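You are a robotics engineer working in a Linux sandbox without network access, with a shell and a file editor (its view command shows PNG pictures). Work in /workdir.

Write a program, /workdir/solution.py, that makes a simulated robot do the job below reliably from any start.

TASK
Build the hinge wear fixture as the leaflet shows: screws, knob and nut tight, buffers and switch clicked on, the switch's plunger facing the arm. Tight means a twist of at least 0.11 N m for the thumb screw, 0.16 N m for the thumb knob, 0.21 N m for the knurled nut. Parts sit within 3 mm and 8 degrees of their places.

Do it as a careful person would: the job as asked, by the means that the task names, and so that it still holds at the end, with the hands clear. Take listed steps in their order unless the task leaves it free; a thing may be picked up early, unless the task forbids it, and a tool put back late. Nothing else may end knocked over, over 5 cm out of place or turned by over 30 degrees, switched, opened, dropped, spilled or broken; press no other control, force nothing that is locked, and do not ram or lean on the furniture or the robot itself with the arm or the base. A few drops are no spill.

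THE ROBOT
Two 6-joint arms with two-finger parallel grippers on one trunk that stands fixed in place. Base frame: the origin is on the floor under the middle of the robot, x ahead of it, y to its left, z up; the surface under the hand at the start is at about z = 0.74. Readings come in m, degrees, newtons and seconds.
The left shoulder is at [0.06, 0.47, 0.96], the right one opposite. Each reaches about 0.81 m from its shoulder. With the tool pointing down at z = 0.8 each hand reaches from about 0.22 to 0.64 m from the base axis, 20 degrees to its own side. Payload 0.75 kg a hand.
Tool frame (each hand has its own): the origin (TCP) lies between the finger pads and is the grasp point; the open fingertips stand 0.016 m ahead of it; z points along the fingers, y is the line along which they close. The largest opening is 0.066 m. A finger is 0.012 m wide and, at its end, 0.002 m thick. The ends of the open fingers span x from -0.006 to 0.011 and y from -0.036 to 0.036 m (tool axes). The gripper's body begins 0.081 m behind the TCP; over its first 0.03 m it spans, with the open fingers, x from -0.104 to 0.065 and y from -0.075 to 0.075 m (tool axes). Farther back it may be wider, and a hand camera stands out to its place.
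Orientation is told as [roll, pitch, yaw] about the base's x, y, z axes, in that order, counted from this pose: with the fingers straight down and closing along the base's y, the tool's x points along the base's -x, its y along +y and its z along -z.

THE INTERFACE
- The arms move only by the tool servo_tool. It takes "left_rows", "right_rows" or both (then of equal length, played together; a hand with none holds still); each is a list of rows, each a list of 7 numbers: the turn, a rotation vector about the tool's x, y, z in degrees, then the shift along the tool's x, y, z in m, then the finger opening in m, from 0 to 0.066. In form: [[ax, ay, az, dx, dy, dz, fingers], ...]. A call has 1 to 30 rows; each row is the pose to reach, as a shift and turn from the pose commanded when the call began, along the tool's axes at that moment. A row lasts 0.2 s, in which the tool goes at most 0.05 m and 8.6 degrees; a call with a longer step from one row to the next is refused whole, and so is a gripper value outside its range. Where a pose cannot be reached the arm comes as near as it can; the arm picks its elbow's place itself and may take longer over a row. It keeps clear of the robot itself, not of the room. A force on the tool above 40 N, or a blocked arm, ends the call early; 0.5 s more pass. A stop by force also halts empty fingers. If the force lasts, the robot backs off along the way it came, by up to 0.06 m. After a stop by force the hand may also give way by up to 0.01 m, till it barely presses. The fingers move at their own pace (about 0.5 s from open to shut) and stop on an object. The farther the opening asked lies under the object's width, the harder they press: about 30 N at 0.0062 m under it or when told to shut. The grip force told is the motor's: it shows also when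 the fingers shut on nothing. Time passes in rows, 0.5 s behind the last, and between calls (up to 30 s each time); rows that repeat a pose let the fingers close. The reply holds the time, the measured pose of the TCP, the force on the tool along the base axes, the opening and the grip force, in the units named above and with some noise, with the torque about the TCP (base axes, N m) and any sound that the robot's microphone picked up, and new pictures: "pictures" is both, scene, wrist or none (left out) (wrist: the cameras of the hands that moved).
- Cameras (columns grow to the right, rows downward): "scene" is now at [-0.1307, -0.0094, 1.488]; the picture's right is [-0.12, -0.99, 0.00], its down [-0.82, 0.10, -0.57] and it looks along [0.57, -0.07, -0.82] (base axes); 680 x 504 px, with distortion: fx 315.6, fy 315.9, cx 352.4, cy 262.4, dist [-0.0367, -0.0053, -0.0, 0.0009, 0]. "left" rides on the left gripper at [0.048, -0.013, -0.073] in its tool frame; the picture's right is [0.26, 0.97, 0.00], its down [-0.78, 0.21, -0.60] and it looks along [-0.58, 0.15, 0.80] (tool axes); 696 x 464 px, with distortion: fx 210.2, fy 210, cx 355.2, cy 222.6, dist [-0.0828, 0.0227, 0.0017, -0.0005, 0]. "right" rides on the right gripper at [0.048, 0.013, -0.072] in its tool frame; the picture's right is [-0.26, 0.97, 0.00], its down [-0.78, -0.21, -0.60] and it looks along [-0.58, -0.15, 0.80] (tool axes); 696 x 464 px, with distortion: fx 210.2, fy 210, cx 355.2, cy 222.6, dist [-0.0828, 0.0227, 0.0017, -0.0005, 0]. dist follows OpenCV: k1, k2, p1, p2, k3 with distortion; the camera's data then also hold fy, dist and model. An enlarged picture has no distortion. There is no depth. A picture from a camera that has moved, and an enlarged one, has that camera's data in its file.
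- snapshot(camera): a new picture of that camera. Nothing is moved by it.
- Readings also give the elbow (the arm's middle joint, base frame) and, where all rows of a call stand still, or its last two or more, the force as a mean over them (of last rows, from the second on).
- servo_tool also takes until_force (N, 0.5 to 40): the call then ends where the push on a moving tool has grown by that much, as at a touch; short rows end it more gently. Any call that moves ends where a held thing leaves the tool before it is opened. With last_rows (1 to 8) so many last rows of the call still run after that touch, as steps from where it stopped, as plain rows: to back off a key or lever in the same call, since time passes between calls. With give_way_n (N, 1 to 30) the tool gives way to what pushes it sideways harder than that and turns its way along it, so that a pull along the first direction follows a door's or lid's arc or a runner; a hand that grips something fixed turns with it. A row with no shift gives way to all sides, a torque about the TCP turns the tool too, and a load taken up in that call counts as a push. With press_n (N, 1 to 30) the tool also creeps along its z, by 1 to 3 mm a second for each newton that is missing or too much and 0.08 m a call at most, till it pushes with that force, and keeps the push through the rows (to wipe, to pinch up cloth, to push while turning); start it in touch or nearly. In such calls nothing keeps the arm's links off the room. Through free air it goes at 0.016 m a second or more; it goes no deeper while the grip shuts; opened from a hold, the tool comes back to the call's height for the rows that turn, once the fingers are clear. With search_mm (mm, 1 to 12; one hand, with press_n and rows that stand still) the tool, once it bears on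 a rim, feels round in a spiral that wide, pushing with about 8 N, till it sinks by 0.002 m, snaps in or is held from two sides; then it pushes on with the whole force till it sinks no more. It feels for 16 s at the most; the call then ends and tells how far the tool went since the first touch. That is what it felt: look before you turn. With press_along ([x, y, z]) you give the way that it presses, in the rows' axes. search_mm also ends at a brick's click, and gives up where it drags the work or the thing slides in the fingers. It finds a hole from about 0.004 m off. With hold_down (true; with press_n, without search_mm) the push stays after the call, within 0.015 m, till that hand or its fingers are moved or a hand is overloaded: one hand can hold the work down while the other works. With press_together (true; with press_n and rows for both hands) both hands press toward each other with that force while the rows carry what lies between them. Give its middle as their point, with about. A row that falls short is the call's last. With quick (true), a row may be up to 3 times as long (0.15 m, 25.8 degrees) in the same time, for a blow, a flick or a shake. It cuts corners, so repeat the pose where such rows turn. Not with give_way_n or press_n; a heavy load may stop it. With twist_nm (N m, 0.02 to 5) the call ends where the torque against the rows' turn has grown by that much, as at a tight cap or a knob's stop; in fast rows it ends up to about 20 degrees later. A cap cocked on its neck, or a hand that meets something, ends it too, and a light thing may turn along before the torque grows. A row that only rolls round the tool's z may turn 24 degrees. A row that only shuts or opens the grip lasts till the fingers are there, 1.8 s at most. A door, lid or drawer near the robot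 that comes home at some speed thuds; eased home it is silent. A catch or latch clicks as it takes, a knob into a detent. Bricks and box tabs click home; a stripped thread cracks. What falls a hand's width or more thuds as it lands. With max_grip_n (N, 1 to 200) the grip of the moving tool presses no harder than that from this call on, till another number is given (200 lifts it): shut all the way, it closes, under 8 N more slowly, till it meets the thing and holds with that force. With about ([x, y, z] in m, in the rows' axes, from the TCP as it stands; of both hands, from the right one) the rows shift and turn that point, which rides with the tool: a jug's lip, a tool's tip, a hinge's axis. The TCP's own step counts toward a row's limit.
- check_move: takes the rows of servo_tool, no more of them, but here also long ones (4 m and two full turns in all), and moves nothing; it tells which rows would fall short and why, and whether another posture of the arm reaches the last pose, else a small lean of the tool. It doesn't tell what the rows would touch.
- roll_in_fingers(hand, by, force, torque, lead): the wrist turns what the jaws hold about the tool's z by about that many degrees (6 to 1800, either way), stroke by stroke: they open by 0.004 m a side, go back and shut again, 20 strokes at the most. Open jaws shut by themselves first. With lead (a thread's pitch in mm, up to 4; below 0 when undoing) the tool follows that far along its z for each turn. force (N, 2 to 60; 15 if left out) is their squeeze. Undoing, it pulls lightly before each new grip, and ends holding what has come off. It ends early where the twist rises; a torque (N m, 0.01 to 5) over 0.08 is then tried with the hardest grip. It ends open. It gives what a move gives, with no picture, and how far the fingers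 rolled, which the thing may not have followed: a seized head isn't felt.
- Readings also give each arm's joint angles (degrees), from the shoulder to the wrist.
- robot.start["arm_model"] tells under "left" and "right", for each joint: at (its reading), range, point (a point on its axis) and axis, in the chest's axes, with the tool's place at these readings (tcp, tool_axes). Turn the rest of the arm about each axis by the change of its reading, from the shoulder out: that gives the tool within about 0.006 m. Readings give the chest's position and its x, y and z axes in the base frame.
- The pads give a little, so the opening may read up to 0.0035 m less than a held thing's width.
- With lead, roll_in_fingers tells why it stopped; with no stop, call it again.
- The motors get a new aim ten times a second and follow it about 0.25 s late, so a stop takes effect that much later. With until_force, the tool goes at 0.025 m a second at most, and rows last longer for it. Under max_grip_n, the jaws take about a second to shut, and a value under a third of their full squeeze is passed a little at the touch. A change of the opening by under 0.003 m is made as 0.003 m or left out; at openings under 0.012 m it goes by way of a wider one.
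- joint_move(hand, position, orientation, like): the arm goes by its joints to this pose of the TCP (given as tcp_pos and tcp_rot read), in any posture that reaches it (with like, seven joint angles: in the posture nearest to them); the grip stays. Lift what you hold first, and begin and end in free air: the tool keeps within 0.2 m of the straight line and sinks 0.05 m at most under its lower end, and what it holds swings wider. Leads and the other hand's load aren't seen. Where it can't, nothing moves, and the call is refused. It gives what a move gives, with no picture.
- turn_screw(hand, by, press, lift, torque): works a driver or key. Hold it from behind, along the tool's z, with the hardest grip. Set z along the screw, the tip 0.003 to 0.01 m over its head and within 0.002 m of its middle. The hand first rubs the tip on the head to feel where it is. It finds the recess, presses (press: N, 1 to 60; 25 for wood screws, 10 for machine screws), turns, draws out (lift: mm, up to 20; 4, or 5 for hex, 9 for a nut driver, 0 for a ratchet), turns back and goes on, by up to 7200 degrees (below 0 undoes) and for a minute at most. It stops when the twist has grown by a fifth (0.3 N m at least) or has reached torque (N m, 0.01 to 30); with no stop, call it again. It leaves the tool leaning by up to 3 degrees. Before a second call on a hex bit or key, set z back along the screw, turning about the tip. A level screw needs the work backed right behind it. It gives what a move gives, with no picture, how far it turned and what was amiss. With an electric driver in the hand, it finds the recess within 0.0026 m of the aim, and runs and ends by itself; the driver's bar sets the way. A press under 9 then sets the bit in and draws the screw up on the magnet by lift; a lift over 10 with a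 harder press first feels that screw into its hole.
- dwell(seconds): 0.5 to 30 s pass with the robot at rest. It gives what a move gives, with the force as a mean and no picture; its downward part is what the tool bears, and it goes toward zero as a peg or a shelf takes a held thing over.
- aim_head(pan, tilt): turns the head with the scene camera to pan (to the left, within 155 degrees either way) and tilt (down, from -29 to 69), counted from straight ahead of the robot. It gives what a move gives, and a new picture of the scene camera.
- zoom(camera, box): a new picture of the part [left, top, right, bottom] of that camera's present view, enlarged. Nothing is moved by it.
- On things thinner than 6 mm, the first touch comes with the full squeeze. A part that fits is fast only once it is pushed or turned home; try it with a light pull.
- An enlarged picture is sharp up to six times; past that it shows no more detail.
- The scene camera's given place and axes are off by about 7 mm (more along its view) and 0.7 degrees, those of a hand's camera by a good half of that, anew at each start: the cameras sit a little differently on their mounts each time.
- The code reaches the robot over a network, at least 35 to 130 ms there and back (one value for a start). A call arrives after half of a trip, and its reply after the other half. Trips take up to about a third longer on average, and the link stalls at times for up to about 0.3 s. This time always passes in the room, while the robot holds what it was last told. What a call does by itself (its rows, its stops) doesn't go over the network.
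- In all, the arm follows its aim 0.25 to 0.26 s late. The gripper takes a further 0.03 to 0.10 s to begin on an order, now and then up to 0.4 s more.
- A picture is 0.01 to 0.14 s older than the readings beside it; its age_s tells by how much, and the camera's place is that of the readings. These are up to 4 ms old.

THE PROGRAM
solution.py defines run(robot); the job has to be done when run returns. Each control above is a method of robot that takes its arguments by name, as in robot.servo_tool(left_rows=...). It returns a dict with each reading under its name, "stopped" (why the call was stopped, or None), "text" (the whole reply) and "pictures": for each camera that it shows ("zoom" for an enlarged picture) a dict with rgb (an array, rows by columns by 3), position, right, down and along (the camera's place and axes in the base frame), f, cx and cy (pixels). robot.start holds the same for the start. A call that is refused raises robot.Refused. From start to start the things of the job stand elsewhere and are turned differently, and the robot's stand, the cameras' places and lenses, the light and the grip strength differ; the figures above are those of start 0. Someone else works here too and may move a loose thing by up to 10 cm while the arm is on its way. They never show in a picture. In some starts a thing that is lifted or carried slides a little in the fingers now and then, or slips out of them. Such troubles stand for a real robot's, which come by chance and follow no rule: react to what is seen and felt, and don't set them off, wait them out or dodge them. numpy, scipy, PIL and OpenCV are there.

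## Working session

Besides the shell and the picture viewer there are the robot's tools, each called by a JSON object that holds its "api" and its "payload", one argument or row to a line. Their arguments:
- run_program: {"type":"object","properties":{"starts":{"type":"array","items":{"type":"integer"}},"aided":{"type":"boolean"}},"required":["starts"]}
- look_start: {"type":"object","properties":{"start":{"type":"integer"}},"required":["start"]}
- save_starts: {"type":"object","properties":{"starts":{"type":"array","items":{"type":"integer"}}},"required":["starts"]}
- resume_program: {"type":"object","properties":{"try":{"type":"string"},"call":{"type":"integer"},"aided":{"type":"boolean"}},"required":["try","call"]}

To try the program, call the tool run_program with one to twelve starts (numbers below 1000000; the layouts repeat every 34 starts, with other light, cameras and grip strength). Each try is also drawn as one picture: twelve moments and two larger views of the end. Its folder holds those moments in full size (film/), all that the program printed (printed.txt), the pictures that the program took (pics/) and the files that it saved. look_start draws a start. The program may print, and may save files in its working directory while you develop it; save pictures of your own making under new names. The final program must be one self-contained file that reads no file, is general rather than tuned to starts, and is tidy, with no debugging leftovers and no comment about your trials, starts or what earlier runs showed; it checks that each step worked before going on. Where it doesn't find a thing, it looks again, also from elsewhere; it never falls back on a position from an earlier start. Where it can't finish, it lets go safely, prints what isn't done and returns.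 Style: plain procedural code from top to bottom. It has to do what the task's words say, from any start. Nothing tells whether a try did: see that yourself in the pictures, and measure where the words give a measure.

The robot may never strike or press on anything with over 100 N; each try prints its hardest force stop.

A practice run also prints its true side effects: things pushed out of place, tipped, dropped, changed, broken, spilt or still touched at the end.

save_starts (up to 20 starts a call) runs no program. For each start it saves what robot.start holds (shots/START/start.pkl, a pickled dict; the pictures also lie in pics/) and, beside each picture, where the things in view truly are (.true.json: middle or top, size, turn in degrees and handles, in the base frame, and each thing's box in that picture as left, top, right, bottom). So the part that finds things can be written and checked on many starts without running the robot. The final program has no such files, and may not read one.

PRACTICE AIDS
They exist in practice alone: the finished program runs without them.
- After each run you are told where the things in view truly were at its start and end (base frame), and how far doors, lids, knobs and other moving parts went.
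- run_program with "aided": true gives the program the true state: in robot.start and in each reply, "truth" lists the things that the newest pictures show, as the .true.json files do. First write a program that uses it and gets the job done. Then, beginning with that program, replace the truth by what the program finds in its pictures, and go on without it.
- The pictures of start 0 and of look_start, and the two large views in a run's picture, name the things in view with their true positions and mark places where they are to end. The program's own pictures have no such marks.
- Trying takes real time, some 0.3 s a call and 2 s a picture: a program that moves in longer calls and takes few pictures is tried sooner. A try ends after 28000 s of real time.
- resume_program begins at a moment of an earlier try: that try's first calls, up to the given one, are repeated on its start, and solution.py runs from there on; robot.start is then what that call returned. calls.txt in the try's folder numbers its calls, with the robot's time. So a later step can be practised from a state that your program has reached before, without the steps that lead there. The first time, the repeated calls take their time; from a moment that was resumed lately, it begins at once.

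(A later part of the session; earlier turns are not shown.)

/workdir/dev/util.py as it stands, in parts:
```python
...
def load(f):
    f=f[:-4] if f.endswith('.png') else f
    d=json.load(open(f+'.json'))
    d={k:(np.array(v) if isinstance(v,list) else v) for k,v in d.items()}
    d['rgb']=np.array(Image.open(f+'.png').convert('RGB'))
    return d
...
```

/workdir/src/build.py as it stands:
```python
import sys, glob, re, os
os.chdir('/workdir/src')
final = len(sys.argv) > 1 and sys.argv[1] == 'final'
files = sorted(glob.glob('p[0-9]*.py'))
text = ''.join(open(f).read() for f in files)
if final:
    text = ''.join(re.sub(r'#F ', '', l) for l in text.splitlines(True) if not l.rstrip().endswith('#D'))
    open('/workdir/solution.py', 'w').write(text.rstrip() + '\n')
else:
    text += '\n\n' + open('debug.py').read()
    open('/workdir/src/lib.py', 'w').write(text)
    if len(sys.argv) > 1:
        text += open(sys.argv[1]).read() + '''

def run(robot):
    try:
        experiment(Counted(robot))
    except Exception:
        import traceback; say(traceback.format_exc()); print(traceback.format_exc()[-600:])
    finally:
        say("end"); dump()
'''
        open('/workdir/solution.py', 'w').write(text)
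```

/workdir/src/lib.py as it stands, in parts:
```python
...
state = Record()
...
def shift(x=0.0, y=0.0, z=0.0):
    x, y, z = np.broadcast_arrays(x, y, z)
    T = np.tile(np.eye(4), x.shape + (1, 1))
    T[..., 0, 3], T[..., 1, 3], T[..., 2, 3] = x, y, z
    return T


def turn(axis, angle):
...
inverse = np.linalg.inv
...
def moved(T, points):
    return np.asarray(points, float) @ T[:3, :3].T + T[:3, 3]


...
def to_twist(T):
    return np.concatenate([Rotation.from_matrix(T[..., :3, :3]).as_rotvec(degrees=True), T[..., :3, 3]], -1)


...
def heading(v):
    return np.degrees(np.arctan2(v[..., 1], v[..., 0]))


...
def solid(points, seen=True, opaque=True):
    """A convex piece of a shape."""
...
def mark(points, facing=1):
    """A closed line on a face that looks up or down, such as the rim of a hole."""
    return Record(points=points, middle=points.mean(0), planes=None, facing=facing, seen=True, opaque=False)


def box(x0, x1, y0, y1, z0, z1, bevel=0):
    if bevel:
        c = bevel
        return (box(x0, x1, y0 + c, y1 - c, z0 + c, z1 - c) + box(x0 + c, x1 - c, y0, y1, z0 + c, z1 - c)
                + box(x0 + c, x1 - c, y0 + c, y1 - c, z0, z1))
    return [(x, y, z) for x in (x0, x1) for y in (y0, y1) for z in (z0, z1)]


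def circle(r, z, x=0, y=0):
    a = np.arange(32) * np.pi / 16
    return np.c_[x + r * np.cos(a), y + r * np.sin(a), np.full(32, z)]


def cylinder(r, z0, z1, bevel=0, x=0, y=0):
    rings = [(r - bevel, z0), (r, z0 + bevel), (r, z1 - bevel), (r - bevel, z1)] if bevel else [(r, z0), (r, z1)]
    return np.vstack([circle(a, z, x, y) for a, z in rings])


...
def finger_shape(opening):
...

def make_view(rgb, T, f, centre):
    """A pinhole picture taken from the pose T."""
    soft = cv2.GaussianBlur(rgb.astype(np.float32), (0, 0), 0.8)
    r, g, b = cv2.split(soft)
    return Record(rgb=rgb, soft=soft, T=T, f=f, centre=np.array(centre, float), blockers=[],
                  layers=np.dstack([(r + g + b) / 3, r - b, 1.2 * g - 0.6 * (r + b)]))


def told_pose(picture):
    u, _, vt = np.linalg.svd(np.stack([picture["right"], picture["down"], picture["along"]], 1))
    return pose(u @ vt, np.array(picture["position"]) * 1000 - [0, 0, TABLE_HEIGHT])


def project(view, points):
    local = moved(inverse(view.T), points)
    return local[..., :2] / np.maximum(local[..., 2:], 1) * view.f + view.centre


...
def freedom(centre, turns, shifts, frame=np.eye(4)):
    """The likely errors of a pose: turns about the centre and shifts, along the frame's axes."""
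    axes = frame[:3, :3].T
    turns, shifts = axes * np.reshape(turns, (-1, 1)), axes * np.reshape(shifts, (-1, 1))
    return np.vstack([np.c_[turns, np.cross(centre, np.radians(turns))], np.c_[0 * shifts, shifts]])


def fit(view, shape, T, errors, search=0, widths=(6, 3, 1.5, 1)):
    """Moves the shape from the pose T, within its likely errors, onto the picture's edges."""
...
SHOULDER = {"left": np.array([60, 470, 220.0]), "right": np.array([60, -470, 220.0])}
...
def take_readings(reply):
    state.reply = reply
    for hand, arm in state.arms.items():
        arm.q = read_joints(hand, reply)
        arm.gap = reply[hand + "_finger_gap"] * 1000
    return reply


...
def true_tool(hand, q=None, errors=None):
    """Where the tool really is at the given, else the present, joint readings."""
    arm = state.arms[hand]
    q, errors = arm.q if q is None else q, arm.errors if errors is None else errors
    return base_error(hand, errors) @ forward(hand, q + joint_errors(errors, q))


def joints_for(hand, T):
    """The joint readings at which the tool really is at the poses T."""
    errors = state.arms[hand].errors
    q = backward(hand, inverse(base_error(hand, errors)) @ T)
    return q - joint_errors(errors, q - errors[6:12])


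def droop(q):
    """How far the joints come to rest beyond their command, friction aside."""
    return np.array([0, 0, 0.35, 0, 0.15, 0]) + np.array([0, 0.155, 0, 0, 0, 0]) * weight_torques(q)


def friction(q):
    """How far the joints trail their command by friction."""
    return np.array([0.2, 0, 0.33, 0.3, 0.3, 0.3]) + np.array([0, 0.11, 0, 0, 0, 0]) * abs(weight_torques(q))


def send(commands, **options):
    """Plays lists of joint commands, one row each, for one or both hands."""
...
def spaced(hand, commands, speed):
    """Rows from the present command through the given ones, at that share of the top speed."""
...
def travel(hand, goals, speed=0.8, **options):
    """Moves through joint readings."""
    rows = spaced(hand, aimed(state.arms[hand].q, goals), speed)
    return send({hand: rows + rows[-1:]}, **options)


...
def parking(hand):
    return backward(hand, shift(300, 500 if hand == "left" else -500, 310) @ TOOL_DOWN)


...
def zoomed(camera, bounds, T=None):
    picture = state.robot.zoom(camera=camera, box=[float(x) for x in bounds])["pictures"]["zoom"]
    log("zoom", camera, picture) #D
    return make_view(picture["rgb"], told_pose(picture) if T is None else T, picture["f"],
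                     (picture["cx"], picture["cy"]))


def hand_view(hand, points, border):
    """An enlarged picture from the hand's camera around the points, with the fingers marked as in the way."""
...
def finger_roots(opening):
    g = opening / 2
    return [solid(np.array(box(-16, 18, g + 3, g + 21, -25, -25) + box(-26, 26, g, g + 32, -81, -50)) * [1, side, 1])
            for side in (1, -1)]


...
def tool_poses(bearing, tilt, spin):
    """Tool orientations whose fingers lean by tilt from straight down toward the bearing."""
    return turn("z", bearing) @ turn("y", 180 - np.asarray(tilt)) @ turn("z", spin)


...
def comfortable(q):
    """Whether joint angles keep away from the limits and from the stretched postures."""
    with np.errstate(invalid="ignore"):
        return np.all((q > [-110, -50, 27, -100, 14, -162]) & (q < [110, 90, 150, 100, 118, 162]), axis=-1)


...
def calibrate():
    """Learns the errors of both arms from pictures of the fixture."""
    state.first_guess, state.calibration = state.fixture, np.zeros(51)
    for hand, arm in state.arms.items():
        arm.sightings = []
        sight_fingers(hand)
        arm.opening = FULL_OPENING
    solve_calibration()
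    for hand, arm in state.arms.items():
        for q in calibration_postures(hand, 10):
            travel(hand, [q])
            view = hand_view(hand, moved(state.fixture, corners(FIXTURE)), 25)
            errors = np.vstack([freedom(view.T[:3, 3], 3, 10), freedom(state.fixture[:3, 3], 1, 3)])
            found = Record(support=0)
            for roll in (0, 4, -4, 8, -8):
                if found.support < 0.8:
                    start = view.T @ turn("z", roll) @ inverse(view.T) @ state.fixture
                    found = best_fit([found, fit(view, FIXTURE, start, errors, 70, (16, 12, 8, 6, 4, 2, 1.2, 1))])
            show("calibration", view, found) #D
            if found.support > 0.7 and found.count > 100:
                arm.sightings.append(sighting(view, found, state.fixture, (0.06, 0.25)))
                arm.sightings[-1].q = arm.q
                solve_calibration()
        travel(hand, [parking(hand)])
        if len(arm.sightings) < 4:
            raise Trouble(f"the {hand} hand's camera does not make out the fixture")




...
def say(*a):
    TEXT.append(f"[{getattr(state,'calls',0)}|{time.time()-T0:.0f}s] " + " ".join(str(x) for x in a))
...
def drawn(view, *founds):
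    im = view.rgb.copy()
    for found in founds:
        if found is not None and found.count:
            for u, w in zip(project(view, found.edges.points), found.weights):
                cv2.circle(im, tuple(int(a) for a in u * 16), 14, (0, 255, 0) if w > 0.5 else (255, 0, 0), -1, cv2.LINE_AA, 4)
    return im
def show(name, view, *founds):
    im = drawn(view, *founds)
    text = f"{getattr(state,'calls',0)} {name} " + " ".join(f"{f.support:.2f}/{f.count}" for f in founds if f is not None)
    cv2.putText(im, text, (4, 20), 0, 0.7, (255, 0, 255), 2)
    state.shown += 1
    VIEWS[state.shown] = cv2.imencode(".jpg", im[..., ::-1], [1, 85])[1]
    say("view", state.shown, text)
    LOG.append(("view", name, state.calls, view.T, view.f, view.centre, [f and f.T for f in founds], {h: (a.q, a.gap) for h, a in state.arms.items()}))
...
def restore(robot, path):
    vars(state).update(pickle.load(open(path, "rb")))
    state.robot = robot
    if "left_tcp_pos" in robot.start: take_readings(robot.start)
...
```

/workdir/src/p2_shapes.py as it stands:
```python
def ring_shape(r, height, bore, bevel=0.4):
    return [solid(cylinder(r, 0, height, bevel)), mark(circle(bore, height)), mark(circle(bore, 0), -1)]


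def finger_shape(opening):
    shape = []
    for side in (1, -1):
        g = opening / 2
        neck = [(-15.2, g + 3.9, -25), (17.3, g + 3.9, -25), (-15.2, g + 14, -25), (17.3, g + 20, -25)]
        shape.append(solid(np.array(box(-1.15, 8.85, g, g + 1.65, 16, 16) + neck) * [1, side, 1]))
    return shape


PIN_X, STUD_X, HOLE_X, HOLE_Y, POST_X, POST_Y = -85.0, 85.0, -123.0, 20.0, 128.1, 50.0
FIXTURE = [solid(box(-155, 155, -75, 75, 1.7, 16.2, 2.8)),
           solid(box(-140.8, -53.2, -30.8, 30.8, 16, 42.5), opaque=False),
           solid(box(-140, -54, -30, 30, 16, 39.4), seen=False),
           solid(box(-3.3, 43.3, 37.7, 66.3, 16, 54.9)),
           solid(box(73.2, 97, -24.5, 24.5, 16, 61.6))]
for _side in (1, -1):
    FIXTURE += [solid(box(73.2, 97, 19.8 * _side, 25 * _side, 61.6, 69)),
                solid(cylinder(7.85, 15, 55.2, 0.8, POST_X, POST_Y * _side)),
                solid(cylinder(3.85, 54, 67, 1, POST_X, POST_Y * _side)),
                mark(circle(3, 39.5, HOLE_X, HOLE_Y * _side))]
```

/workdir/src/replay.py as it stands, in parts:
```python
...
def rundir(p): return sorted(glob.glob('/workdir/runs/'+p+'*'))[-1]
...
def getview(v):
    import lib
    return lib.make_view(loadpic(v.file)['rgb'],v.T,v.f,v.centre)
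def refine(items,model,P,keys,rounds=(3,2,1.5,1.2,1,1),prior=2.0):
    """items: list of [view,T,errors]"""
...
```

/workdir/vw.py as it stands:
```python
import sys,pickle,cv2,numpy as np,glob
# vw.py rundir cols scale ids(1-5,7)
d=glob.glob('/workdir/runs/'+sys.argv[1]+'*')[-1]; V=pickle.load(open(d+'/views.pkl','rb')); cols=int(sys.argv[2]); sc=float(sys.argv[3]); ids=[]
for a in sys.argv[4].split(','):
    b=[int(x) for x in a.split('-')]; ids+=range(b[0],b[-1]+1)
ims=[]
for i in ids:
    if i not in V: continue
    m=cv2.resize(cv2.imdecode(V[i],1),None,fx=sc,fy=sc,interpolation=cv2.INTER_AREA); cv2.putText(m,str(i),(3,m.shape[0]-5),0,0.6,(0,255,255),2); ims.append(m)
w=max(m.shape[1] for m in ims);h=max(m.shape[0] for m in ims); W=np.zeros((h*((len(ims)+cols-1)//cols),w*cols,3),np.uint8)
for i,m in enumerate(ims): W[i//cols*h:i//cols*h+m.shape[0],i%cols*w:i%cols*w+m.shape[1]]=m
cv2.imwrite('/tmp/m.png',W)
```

```bash
cd /workdir/src; python - <<'EOF'
s=open('p2_shapes.py').read()
s=s.replace("neck = [(-15.2, g + 3.9, -25), (17.3, g + 3.9, -25), (-15.2, g + 14, -25), (17.3, g + 20, -25)]","neck = [(-16.2, g + 3.9, -25), (16.3, g + 3.9, -25), (-16.2, g + 14, -25), (16.3, g + 20, -25)]")
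s=s.replace("box(-1.15, 8.85, g, g + 1.65, 16, 16)","box(-1.9, 8.1, g, g + 1.65, 15.7, 15.7)")
open('p2_shapes.py','w').write(s)
s=open('p5_calib.py').read()
s=s.replace("""            for roll in (0, 4, -4, 8, -8):""","""            for roll, search in ((0, 0), (0, 70), (5, 0), (-5, 0), (5, 70), (-5, 70)):""")
s=s.replace("fit(view, FIXTURE, start, errors, 70, (16, 12, 8, 6, 4, 2, 1.2, 1))","fit(view, FIXTURE, start, errors, search, WIDE)")
open('p5_calib.py','w').write(s)
s=open('p3_fit.py').read()
s=s.replace("def make_view(","WIDE = (32, 24, 24, 16, 16, 12, 12, 8, 8, 6, 4, 2, 1.2, 1)\n\n\ndef make_view(",1)
open('p3_fit.py','w').write(s)
EOF
cat > x2.py <<'EOF'
def look_from(hand, target, side, tilt, spin, dist, off=-0.17):
    T = tool_poses(heading(target - SHOULDER[hand]) + side, tilt, spin)
    T[:3, 3] = target - T[:3, :3] @ (state.arms[hand].mount[:3, 3] + dist * np.array([off, 0, 0.985]))
    return T
def experiment(robot):
    restore(robot, "/workdir/runs/011_start0/ck_52.pkl")
    out = []
    for hand, p in (("left", [450, 75, 150]), ("right", [420, -130, 120])):
        p = np.array(p, float); arm = state.arms[hand]
        T = shift(*p) @ tool_poses(heading(p - SHOULDER[hand]), 0, 20)
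        goal = joints_for(hand, T); up = joints_for(hand, shift(0, 0, 12) @ T)
        way = np.where(abs(goal - up) > 0.2, np.sign(goal - up), 1); run = np.maximum(abs(goal - up), [0.5, 1, 1, 1, 1, 1]) * way
        say(hand, goal, goal - up)
        travel(hand, [joints_for(hand, shift(0, 0, 60) @ T)])
        for n in (2, 8):
            corr = np.zeros(6)
            for k in range(12):
                back = goal - run - droop(goal) - way * friction(goal)
                a = goal - run - droop(goal) + way * friction(goal) + corr
                rows = (spaced(hand, [back], 0.8)) + [back] + list(np.linspace(a, a + run, n + 1))[1:] + [a + run]
                send({hand: rows})
                e = arm.q - goal; d = true_tool(hand)[:3, 3] - p
                say(n, k, e, d, corr)
                if k >= 3: corr -= e * 0.8
        q0 = arm.q
        take_readings(robot.dwell(seconds=3)); say("creep", arm.q - q0)
        for k in range(1, 13):
            g = joints_for(hand, shift(0, 0, -2 * k) @ T)
            send({hand: [g - droop(g) + way * friction(g) + corr]})
            say("down", k, arm.q - g, true_tool(hand)[:3, 3] - p)
        travel(hand, [joints_for(hand, shift(0, 0, 60) @ T), parking(hand)])
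    hand = "left"
    for name, target, views in (("bracket", [715, 290, 40], [(0, 40, 150, 170), (0, 50, 0, 200), (15, 45, 90, 180), (-10, 45, -90, 190), (0, 55, -150, 170)]),
                                ("arm", [347, 59, 20], [(0, 0, 0, 220), (0, 30, 90, 210), (40, 30, -90, 210), (-30, 35, 150, 200)]),
                                ("stud", [378, -20, 45], [(0, 40, 90, 150), (0, 40, 150, 150), (20, 50, -90, 170)]),
                                ("rack", [385, 310, 10], [(0, 0, 0, 220), (60, 25, 90, 200), (-60, 25, -90, 200), (150, 20, 150, 200), (0, 20, 150, 190)])):
        for v in views:
            T = look_from(hand, np.array(target, float), *v); q = joints_for(hand, T)
            if not comfortable(q) or T[2, 3] < 85: say("skip", name, v, q, T[:3, 3]); continue
            travel(hand, [joints_for(hand, shift(-30, 0, 70) @ true_tool(hand)), joints_for(hand, shift(-30, 0, 70) @ T), q])
            s = {"bracket": 45, "arm": 90, "stud": 22, "rack": 90}[name]
            show(name, hand_view(hand, np.array(box(-s, s, -s, s, -30, 30)) + target, 5))
    travel(hand, [joints_for(hand, shift(-30, 0, 70) @ true_tool(hand)), parking(hand)])
    for gap, spin in ((66, 0), (66, 90), (20, 0), (20, -90), (20, 150)):
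        T = shift(330, 20, 290) @ tool_poses(-65, 85, spin); q = joints_for(hand, T); say(q)
        state.arms[hand].opening = gap
        travel(hand, [q])
        p = robot.start["pictures"].get("scene") or robot.snapshot(camera="scene")["pictures"]["scene"]
        c = project(make_view(p["rgb"], told_pose(p), p["f"], (p["cx"], p["cy"])), moved(T, [0, 0, -80]))
        show("gripper", zoomed("scene", [c[0] - 95, c[1] - 70, c[0] + 95, c[1] + 70]))
    travel(hand, [parking(hand)])
EOF
python build.py x2.py; python - <<'EOF'
from lib import *
vars(state).update(pickle.load(open('/workdir/runs/011_start0/ck_52.pkl','rb')))
print(joints_for('left',shift(330, 20, 290) @ tool_poses(-65, 85, 0)))
EOF
```

```text
[ -54.74    8.51  123.01 -164.4    39.35  165.2 ]
```

```bash
cd /workdir/src; sed -i 's/T = shift(330, 20, 290) @ tool_poses(-65, 85, spin)/T = shift(300, -20, 290) @ tool_poses(-115, 55, spin)/' x2.py; python build.py x2.py; python - <<'EOF'
from lib import *
vars(state).update(pickle.load(open('/workdir/runs/011_start0/ck_52.pkl','rb')))
for s in (0,90,-90,150): print(joints_for('left',shift(300, -20, 290) @ tool_poses(-115, 55, s)))
EOF
sed -i 's/((66, 0), (66, 90), (20, 0), (20, -90), (20, 150))/((66, 0), (66, 90), (20, 0), (20, 90), (20, -80))/' x2.py;  python build.py x2.py
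```

```text
[-47.35  22.39  80.81 -58.51  65.82  86.21]
[-47.35  22.39  80.81 -58.51  65.82 176.21]
[-47.35  22.39  80.81 -58.51  65.82  -3.79]
[ -47.35   22.39   80.81  -58.51   65.82 -123.79]
```

{"api": "resume_program", "payload": {
  "try": "011_start0",
  "call": 52
}}

```text
start 0: the program ran to its end; ended at 379 s after 123 calls; force stops 0; side effects: none; picture: runs/012_start0/film.png
truly, at the start (base frame, m): hinge fixture middle [0.505, 0.0, 0.775], turned -90.0 degrees; pin bracket middle [0.723, 0.274, 0.782], turned 116.0 degrees; thrust washer middle [0.37, 0.395, 0.758], turned -90.0 degrees; thrust bearing middle [0.426, 0.203, 0.755], turned -131.0 degrees; door arm middle [0.347, 0.059, 0.772], turned -68.0 degrees; flanged bush middle [0.31, 0.323, 0.749], turned -44.0 degrees; spacer sleeve middle [0.36, 0.469, 0.75], turned 175.0 degrees; top washer middle [0.37, 0.335, 0.758], turned -90.0 degrees; black load disc middle [0.499, -0.228, 0.746], turned -46.0 degrees; silver load disc middle [0.471, -0.461, 0.746], turned -124.0 degrees; gold load disc middle [0.32, -0.371, 0.746], turned 136.0 degrees; thumb screw middle [0.498, 0.379, 0.749], turned 20.0 degrees; thumb screw middle [0.301, 0.249, 0.749], turned -125.0 degrees; thumb knob middle [0.316, 0.196, 0.748], turned 75.0 degrees; knurled nut middle [0.319, -0.123, 0.748], turned -90.0 degrees; count switch middle [0.444, -0.362, 0.753], turned 4.0 degrees
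truly, at the end (base frame, m): hinge fixture middle [0.505, 0.0, 0.775], turned -90.0 degrees; pin bracket middle [0.723, 0.274, 0.782], turned 116.0 degrees; thrust washer middle [0.37, 0.395, 0.758], turned -90.0 degrees; thrust bearing middle [0.426, 0.203, 0.755], turned -131.0 degrees; door arm middle [0.347, 0.059, 0.772], turned -68.0 degrees; flanged bush middle [0.31, 0.323, 0.749], turned -44.0 degrees; spacer sleeve middle [0.36, 0.469, 0.75], turned 175.0 degrees; top washer middle [0.37, 0.335, 0.758], turned -90.0 degrees; black load disc middle [0.499, -0.228, 0.746], turned -46.0 degrees; silver load disc middle [0.471, -0.461, 0.746], turned -124.0 degrees; gold load disc middle [0.32, -0.371, 0.746], turned 136.0 degrees; thumb screw middle [0.498, 0.379, 0.749], turned 20.0 degrees; thumb screw middle [0.301, 0.249, 0.749], turned -125.0 degrees; thumb knob middle [0.316, 0.196, 0.748], turned 75.0 degrees; knurled nut middle [0.319, -0.123, 0.748], turned -90.0 degrees; count switch middle [0.444, -0.362, 0.753], turned 4.0 degrees
```

```bash
cd /workdir/runs; ls -d 012*; cut -d']' -f2- 012*/say.txt | tr -s ' '
```

```text
012_start0
 left [-44.92 46.26 50.03 -1.27 85.35 18.17] [-0. 0.34 1.67 -0. -2.01 0. ]
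 2 0 [ 0.19 -0.13 0.29 0.14 -0.31 0.31] [ 1.71 1.63 -0.24] [0. 0. 0. 0. 0. 0.]
 2 1 [ 0.01 0.25 -0.36 0.1 0.01 0.07] [ 1.1 -0.48 -0.54] [0. 0. 0. 0. 0. 0.]
 2 2 [ 0.21 0.31 -0.06 0.14 -0.24 0.22] [ 2.28 1.29 -2.68] [0. 0. 0. 0. 0. 0.]
 2 3 [ 0.23 -0.15 0.48 0.27 -0.45 0.28] [ 2.11 2.44 -1.02] [0. 0. 0. 0. 0. 0.]
 2 4 [ 0.01 0.08 -0.06 -0.07 -0.13 -0.02] [ 0.37 -0.5 -0.47] [-0.19 0.12 -0.39 -0.22 0.36 -0.22]
 2 5 [-0.2 0. -0. 0.18 -0.01 -0.18] [-0.89 -0.95 -0.01] [-0.2 0.06 -0.34 -0.16 0.46 -0.21]
 2 6 [ 0.06 0.01 -0.02 -0.14 -0.05 0.01] [ 0.24 -0.11 0.01] [-0.04 0.06 -0.34 -0.3 0.47 -0.06]
 2 7 [-0.01 0.22 -0.23 0.11 0.41 -0.2 ] [-0.35 0.74 -0.98] [-0.09 0.05 -0.32 -0.19 0.51 -0.07]
 2 8 [ 0.06 0.06 -0.21 -0.09 -0. 0.41] [ 0.76 -0.39 0.52] [-0.08 -0.13 -0.13 -0.28 0.18 0.09]
 2 9 [-0.03 -0.2 0.24 -0.19 -0.28 -0.18] [-0.48 -0.85 0.75] [-0.13 -0.18 0.04 -0.21 0.18 -0.24]
 2 10 [ 0.1 0.18 -0.51 0.01 0.53 -0.09] [0.71 0.7 0.93] [-0.1 -0.02 -0.15 -0.06 0.41 -0.09]
 2 11 [-0.07 -0. 0.34 0.17 -0.29 0.18] [-0.32 0.21 -1.74] [-0.18 -0.16 0.26 -0.07 -0.02 -0.02]
 8 0 [ 0.12 0.05 0.09 0.4 -0.18 0.37] [ 1.95 1.71 -0.97] [0. 0. 0. 0. 0. 0.]
 8 1 [ 0.09 0.06 0.48 0.06 -0.4 0.32] [ 0.31 1.24 -3.09] [0. 0. 0. 0. 0. 0.]
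 8 2 [-0. 0.23 -0.03 0.19 -0.13 0.41] [ 0.65 0.25 -2.11] [0. 0. 0. 0. 0. 0.]
 8 3 [ 0.07 0.01 0.44 0.26 -0.53 0.3 ] [ 1.18 1.1 -2.41] [0. 0. 0. 0. 0. 0.]
 8 4 [-0.04 -0.18 0.01 0.01 -0.18 -0.3 ] [ 0.34 -0.82 1.74] [-0.06 -0.01 -0.35 -0.21 0.43 -0.24]
 8 5 [ 0.07 0.03 -0.15 -0.14 0.26 0.31] [-0.09 0.41 0.47] [-0.03 0.14 -0.36 -0.22 0.57 -0. ]
 8 6 [-0.04 0.27 -0.29 0.09 0.23 -0.31] [-0.06 -0.11 -1.15] [-0.09 0.11 -0.24 -0.1 0.36 -0.25]
 8 7 [-0.07 -0.03 0.18 0.09 -0.18 0.33] [-0.34 -0.21 -0.71] [-0.05 -0.11 -0.01 -0.17 0.18 -0.01]
 8 8 [ 0.09 0.02 0.21 -0.04 0. -0.28] [-0.11 1.12 -1.25] [ 0.01 -0.09 -0.15 -0.25 0.32 -0.27]
 8 9 [ 0.04 0.06 -0.39 -0.17 0.25 0.39] [ 0.29 -0.59 1.45] [-0.06 -0.1 -0.32 -0.22 0.32 -0.04]
 8 10 [-0.02 -0.17 0.66 -0.02 -0.61 -0.23] [-0.43 0.11 -1.79] [-0.09 -0.15 -0.01 -0.08 0.12 -0.36]
 8 11 [-0.01 0.29 -0.52 0.02 0.51 -0.19] [-0.08 -0.03 -0.13] [-0.08 -0.01 -0.54 -0.07 0.6 -0.18]
 creep [ 0.05 0.07 -0.08 -0.04 0.03 0.03]
 down 1 [ 0.04 0.28 -0.27 0.16 0.17 0.24] [ 0.83 0.59 -3.35]
 down 2 [ 0.05 0.19 0.09 0.21 -0.16 0.24] [ 0.84 0.88 -6.28]
 down 3 [ 0.05 0.12 0.23 0.16 -0.19 0.2 ] [ 0.42 1.04 -8.35]
 down 4 [ 0.06 0.05 0.21 0.18 -0.34 0.2 ] [ 1.01 0.63 -9.53]
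 down 5 [ 0.06 -0.05 0.31 0.18 -0.33 0.21] [ 0.81 0.91 -11.1 ]
 down 6 [ 0.06 -0.13 0.39 0.18 -0.33 0.21] [ 0.61 1.04 -12.77]
 down 7 [ 0.01 -0.24 0.6 0.24 -0.45 0.19] [ 0.2 1.12 -14.78]
 down 8 [ 0.04 -0.3 0.43 0.21 -0.4 0.2 ] [ 0.8 0.77 -15.28]
 down 9 [ 0.04 -0.37 0.51 0.21 -0.44 0.21] [ 0.72 0.86 -17. ]
 down 10 [ 0.05 -0.46 0.39 0.19 -0.33 0.21] [ 0.9 0.66 -17.5 ]
 down 11 [ 0.05 -0.53 0.29 0.21 -0.36 0.21] [ 1.4 0.26 -18.33]
 down 12 [ 0.05 -0.56 0.38 0.18 -0.36 0.22] [ 1.16 0.45 -20.51]
 right [43.69 33.71 79.17 -1.15 68.06 16.3 ] [-0.01 0.91 0.87 -0. -1.77 0. ]
 2 0 [ 0.14 0.02 -0.13 0.03 -0.16 0.33] [0.02 1.75 0.44] [0. 0. 0. 0. 0. 0.]
 2 1 [ 0.05 -0.05 0.01 0.19 -0.18 0.1 ] [-0.21 1.18 0.44] [0. 0. 0. 0. 0. 0.]
 2 2 [ 0.14 0.07 -0.35 -0.07 0.13 0.1 ] [0.29 1.64 1.13] [0. 0. 0. 0. 0. 0.]
 2 3 [ 0.09 -0.17 0.02 0.3 -0. 0.1 ] [-1.05 1.43 1.42] [0. 0. 0. 0. 0. 0.]
 2 4 [ 0.17 0.06 0.17 -0.16 -0.23 0.23] [-0.88 0.54 -1.37] [-0.07 0.14 -0.01 -0.24 0. -0.08]
 2 5 [ 0.01 0.12 -0.61 -0.07 0.6 -0.07] [0.83 0.63 1.89] [-0.21 0.09 -0.15 -0.12 0.19 -0.27]
 2 6 [-0.02 -0.16 0.51 -0.03 -0.59 0.02] [-0.18 -0.53 -1.1 ] [-0.22 -0.01 0.34 -0.06 -0.29 -0.21]
 2 7 [-0.06 -0.14 0.04 0.1 0.01 -0.08] [ 0.07 -0.16 0.97] [-0.21 0.11 -0.07 -0.03 0.18 -0.22]
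 2 8 [ 0.01 0.2 -0.21 -0.14 0.06 -0.01] [ 0.7 0.13 -0.71] [-0.17 0.22 -0.11 -0.11 0.16 -0.16]
 2 9 [ 0.08 0.06 -0.14 -0.09 0.26 0.12] [-0.43 0.14 0.15] [-0.17 0.06 0.06 0. 0.11 -0.15]
 2 10 [-0.07 -0.02 0.02 0.12 -0.31 -0.14] [0.9 0.52 0.11] [-0.24 0.01 0.18 0.08 -0.09 -0.25]
 2 11 [ 0.08 0.08 0.01 -0.14 0.15 0.23] [-0.71 -0.28 -0.75] [-0.18 0.03 0.16 -0.02 0.16 -0.13]
 8 0 [ 0.04 -0.01 -0.24 0.17 0.16 0.1 ] [-0.01 1.15 1.3 ] [0. 0. 0. 0. 0. 0.]
 8 1 [ 0.08 -0.09 0.07 0.44 -0.21 0.02] [-1.07 1.84 0.45] [0. 0. 0. 0. 0. 0.]
 8 2 [ 0.07 0.04 -0.24 0.02 0. 0.04] [0.46 1.34 0.81] [0. 0. 0. 0. 0. 0.]
 8 3 [ 0.14 0.01 -0.12 -0.01 -0.06 0.14] [-0.19 1.46 0.53] [0. 0. 0. 0. 0. 0.]
 8 4 [ 0.11 0.04 -0.14 -0.08 -0.03 0.03] [0.1 1.06 0.32] [-0.11 -0.01 0.1 0.01 0.05 -0.11]
 8 5 [-0.01 -0.14 0.36 0.05 -0.33 0.1 ] [-0.5 -0.36 -0.54] [-0.2 -0.04 0.21 0.07 0.07 -0.14]
 8 6 [-0.11 0.12 -0.06 0.45 0.17 -0.28] [-0.7 0.06 -0.73] [-0.2 0.07 -0.08 0.04 0.33 -0.22]
 8 7 [ 0.02 -0.1 -0.14 -0.01 0.09 0.13] [0.35 0.55 1.56] [-0.11 -0.02 -0.03 -0.33 0.19 0. ]
 8 8 [-0.01 -0.12 0.22 -0.14 -0.28 0.04] [ 0.29 -0.4 -0.05] [-0.13 0.06 0.08 -0.32 0.12 -0.1 ]
 8 9 [-0.07 0.05 -0.02 0.17 0.22 -0.1 ] [-0.51 -0.54 -0.35] [-0.12 0.15 -0.1 -0.21 0.34 -0.13]
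 8 10 [ 0.11 0.09 -0.27 -0.44 0.15 0.2 ] [0.89 0.22 0.54] [-0.07 0.11 -0.08 -0.34 0.17 -0.05]
 8 11 [-0.07 -0.01 0.23 0.24 -0.24 -0.11] [-0.48 -0.15 -1.07] [-0.16 0.04 0.13 0.01 0.05 -0.21]
 creep [-0.01 0.07 0.07 0.04 -0.04 -0.01]
 down 1 [-0.01 0. 0.14 0.23 0.02 -0.09] [-1.06 -0.14 -2.73]
 down 2 [-0.01 0.05 0.15 0.25 0.08 -0.09] [-1.38 -0.25 -5.12]
 down 3 [-0.06 -0.06 0.01 0.3 0.04 -0.12] [-0.34 0.23 -5.52]
 down 4 [-0. 0.02 -0.11 0.26 0.06 -0.09] [-0.26 0.85 -7.64]
 down 5 [-0.04 -0.01 -0.09 0.31 0.07 -0.11] [-0.26 0.67 -9.49]
 down 6 [ 0.01 -0.05 -0.06 0.27 0.05 -0.08] [ -0.45 0.85 -11.27]
 down 7 [ 0.01 -0.07 -0.01 0.26 0.01 -0.08] [ -0.48 0.74 -13.34]
 down 8 [-0.04 -0.08 0.01 0.29 -0.03 -0.1 ] [ -0.24 0.58 -15.32]
 down 9 [ 0.02 -0.07 -0.06 0.26 0.07 -0.07] [ -0.48 0.86 -17.13]
 down 10 [-0.03 -0.04 -0.15 0.3 0.08 -0.1 ] [ 0.01 0.92 -18.94]
 down 11 [ 0.03 -0.1 -0.08 0.24 0.04 -0.06] [ -0.32 1.13 -20.77]
 down 12 [-0.03 -0. -0.11 0.28 -0.01 -0.1 ] [ 0.08 0.89 -23.46]
 view 23 133 bracket 
 skip bracket (0, 50, 0, 200) [-13.32 31.13 97.09 -40.91 4.1 38.76] [634.72 325.9 131.15]
 view 24 135 bracket 
 view 25 138 bracket 
 skip bracket (0, 55, -150, 170) [ -15.34 37.99 101.55 -181.05 16.1 27.62] [626.12 312.32 75.87]
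 view 26 140 arm 
 view 27 142 arm 
 skip arm (40, 30, -90, 210) [ -70.91 15.44 113.41 38.45 41.91 -176.48] [273.84 91.39 130.26]
 view 28 145 arm 
 skip stud (0, 40, 90, 150) [-59.54 26.93 103.3 8.01 11.5 76.72] [338.16 0.14 111.74]
 skip stud (0, 40, 150, 150) [-59.73 26.32 108.81 18. 6.77 126.52] [327. 16.75 94.95]
 skip stud (20, 50, -90, 170) [-66.3 25.18 117.77 110.29 25.31 134.63] [324.13 44.48 96.25]
 view 29 148 rack 
 view 30 150 rack 
 view 31 152 rack 
 view 32 154 rack 
 view 33 157 rack 
 [-47.35 22.39 80.81 -58.51 65.82 86.21]
 view 34 162 gripper 
 [-47.35 22.39 80.81 -58.51 65.82 176.21]
 view 35 165 gripper 
 [-47.35 22.39 80.81 -58.51 65.82 86.21]
 view 36 168 gripper 
 [-47.35 22.39 80.81 -58.51 65.82 176.21]
 view 37 171 gripper 
 [-47.35 22.39 80.81 -58.51 65.82 6.21]
 view 38 174 gripper 
 end
```

```bash
cd /workdir; python vw.py 012 4 0.7 23-38
```

```text
(no output)
```

View /tmp/m.png

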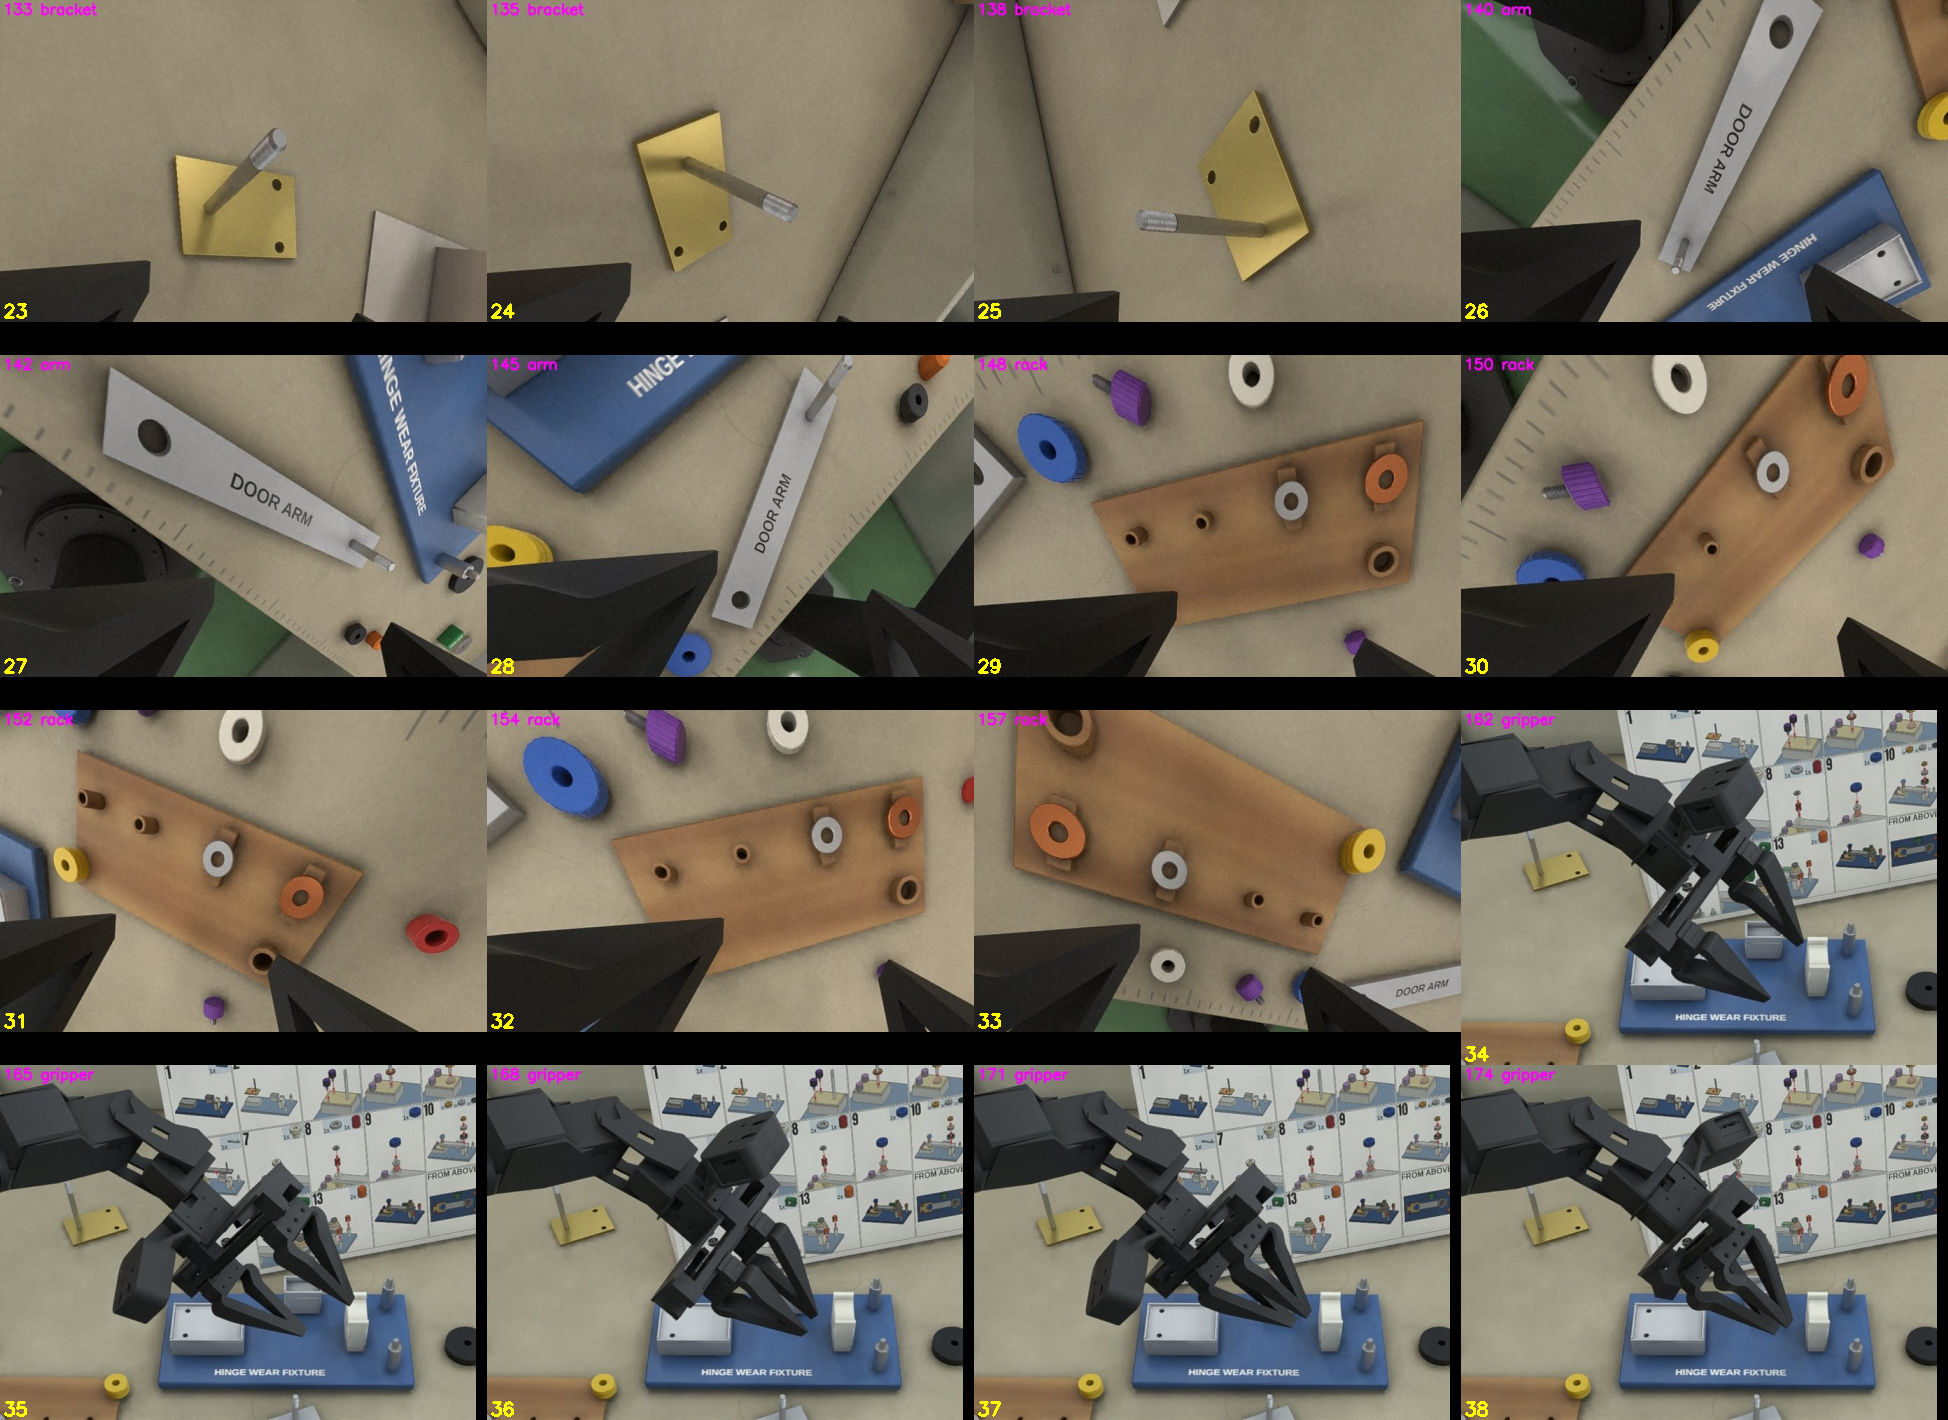

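```bash
cd /workdir/src; python build.py; cat > /tmp/g.py <<'EOF'
import sys; sys.path.insert(0,'/workdir/src')
from replay import *
from lib import *
V=views('012'); ck=pickle.load(open(rundir('011')+'/ck_52.pkl','rb')); vars(state).update(ck)
G=lambda g:Record(**g)
def bracket(g):
    g=G(g); return [solid(box(-40,40,-27,27,0,g.t,g.c)),solid(cylinder(g.r,g.t-1,g.h,g.pc,g.px)),mark(circle(g.hr,g.t,g.hx,g.hy)),mark(circle(g.hr,g.t,g.hx,-g.hy))]
def arm(g):
    g=G(g); return [solid(box(-105,105,-g.w,g.w,0,g.t,g.c)),solid(cylinder(g.r,g.t-1,g.h,1,g.px)),mark(circle(g.hr,g.t,g.hx))]
def rack(g):
    g=G(g); m=[solid(box(g.x0,g.x1,g.y0,g.y1,0,8,0.5))]
    for x in (0,60): m+=[solid(box(x-g.sw,x+g.sw,-g.sl,g.sl,7,g.sh)),solid(cylinder(13 if x==0 else 11,16,20,0.4,x)),mark(circle(5,20,x))]
    for x in (g.t1,g.t2): m+=[solid(cylinder(g.tr,7,g.th,0.3,x,g.ty)),mark(circle(g.ti,g.th,x,g.ty))]
    return m+[solid(cylinder(g.rr,7,g.rh,0.3,g.rx,g.ry)),mark(circle(g.ri,g.rh,g.rx,g.ry))]
ims=[]
for name,fn,P,T in (('bracket',bracket,dict(t=4,c=0.4,r=4,h=85,pc=1,px=12,hr=3.3,hx=-26,hy=20),shift(727,276,0)@turn('z',116)),('arm',arm,dict(w=17,t=10,c=.4,r=4,h=65,px=85,hr=7.3,hx=-85),shift(351,61,0)@turn('z',-68)),
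   ('rack',rack,dict(x0=-22,x1=195,y0=-25,y1=75,sw=4,sl=19,sh=18,t1=120,t2=170,ty=0,tr=5.5,th=22,ti=3.3,rr=10.5,rh=20,rx=0,ry=55,ri=7.3),shift(374,397,0)@turn('z',-90))):
    items=[]
    for v in V:
        if v.name!=name: continue
        view=getview(v); q,gap=v.arms['left']; view.blockers=[(finger_shape(gap)+finger_roots(gap),true_tool('left',q),1.5)]
        f=fit(view,fn(P),T,freedom(T[:3,3],(0.2,0.2,2),(5,5,1)),40,(12,8,6,4,3)); print(name,f.support,to_twist(inverse(T)@f.T))
        items.append([view,f.T,freedom(T[:3,3],(0.1,0.1,0.5),(1,1,0.5))])
    P,F=refine(items,fn,P,[k for k in P if k not in ('c',)],rounds=(12,12,8,8,6,4,3,2,1.5,1.2,1),prior=2)
    print([to_twist(inverse(T)@f.T) for f in F])
    ims+=[drawn(i[0],f)[:460,:690] for i,f in list(zip(items,F))[1:3]]
Image.fromarray(np.vstack([np.hstack(ims[0::2]),np.hstack(ims[1::2])])).resize((1656,736)).save('/tmp/m.png')
EOF
python /tmp/g.py
```

```text
bracket 0.7841726618705036 [-0.04 -0.07 -0.02 -0.24 -0.26 -0.68]
bracket 0.7570422535211268 [ 0.04 -0.01 -0.41 -0.67 -1.07 -0.82]
bracket 0.6854304635761589 [-0.    0.01 -0.14  8.99 -2.1  -1.03]
rms 0.415 t=2.98(0.21) r=0.02(0.05) h=82.11(1.72) pc=0.1(1.76) px=16.91(0.15) hr=0.38(1.46) hx=-26.37(1.53) hy=24.03(1.75)
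[array([-0.09, -0.1 , -0.04, -0.31, -0.56, -0.39]), array([ 0.07,  0.  , -0.34, -1.08, -1.72, -0.87]), array([ 0.  ,  0.  , -0.33,  8.62, -2.52, -0.95])]
arm 0.9450980392156862 [-0.01 -0.01  0.02  0.29 -0.45  0.33]
arm 0.9657534246575342 [ 0.01 -0.01  0.02  0.05 -0.19  0.29]
arm 0.9806201550387597 [ 0.04 -0.03 -0.38  0.17 -1.21 -0.15]
rms 0.481 w=16.84(0.06) t=10.9(0.44) r=3.84(0.13) h=60.39(0.86) px=79.71(0.79) hr=7.42(0.09) hx=-85.08(0.17)
[array([-0.02, -0.01, -0.04,  0.51, -0.54,  0.62]), array([ 0.01,  0.01,  0.05,  0.07, -0.12,  0.6 ]), array([ 0.05, -0.07, -0.2 ,  0.29, -1.01, -0.42])]
rack 0.930188679245283 [-0.02  0.08  0.28  0.18 -0.01  0.42]
rack 0.9112149532710281 [-0.03  0.12  0.71  0.5  -1.07 -0.1 ]
rack 0.9238476953907816 [-0.04  0.07  0.12 -0.22 -0.05  0.39]
rack 0.9626556016597511 [-0.01  0.1   0.34  0.29 -0.5   0.16]
rack 0.8493150684931506 [-0.04  0.11  0.21 -0.71 -0.86 -0.05]
rms 0.504 x0=-24.72(0.11) x1=195.02(0.23) y0=-24.82(0.08) y1=74.79(0.12) sw=5.11(0.83) sl=8.73(0.91) sh=15.66(2.00) t1=119.62(0.27) t2=169.97(0.44) ty=-0.01(0.16) tr=5.24(0.13) th=19.05(0.67) ti=0.82(0.27) rr=7.21(0.16) rh=20.93(0.49) rx=0.11(0.23) ry=50.05(0.24) ri=7.29(0.12)
[array([-0.02,  0.11,  0.17,  0.69,  0.11,  0.05]), array([-0.03,  0.12,  0.21,  0.88, -0.84, -0.  ]), array([-0.05,  0.12,  0.09,  0.42,  0.07, -0.05]), array([-0.03,  0.08,  0.18,  0.54, -0.33, -0.27]), array([-0.01,  0.12,  0.23, -0.33, -0.74, -0.34])]
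```

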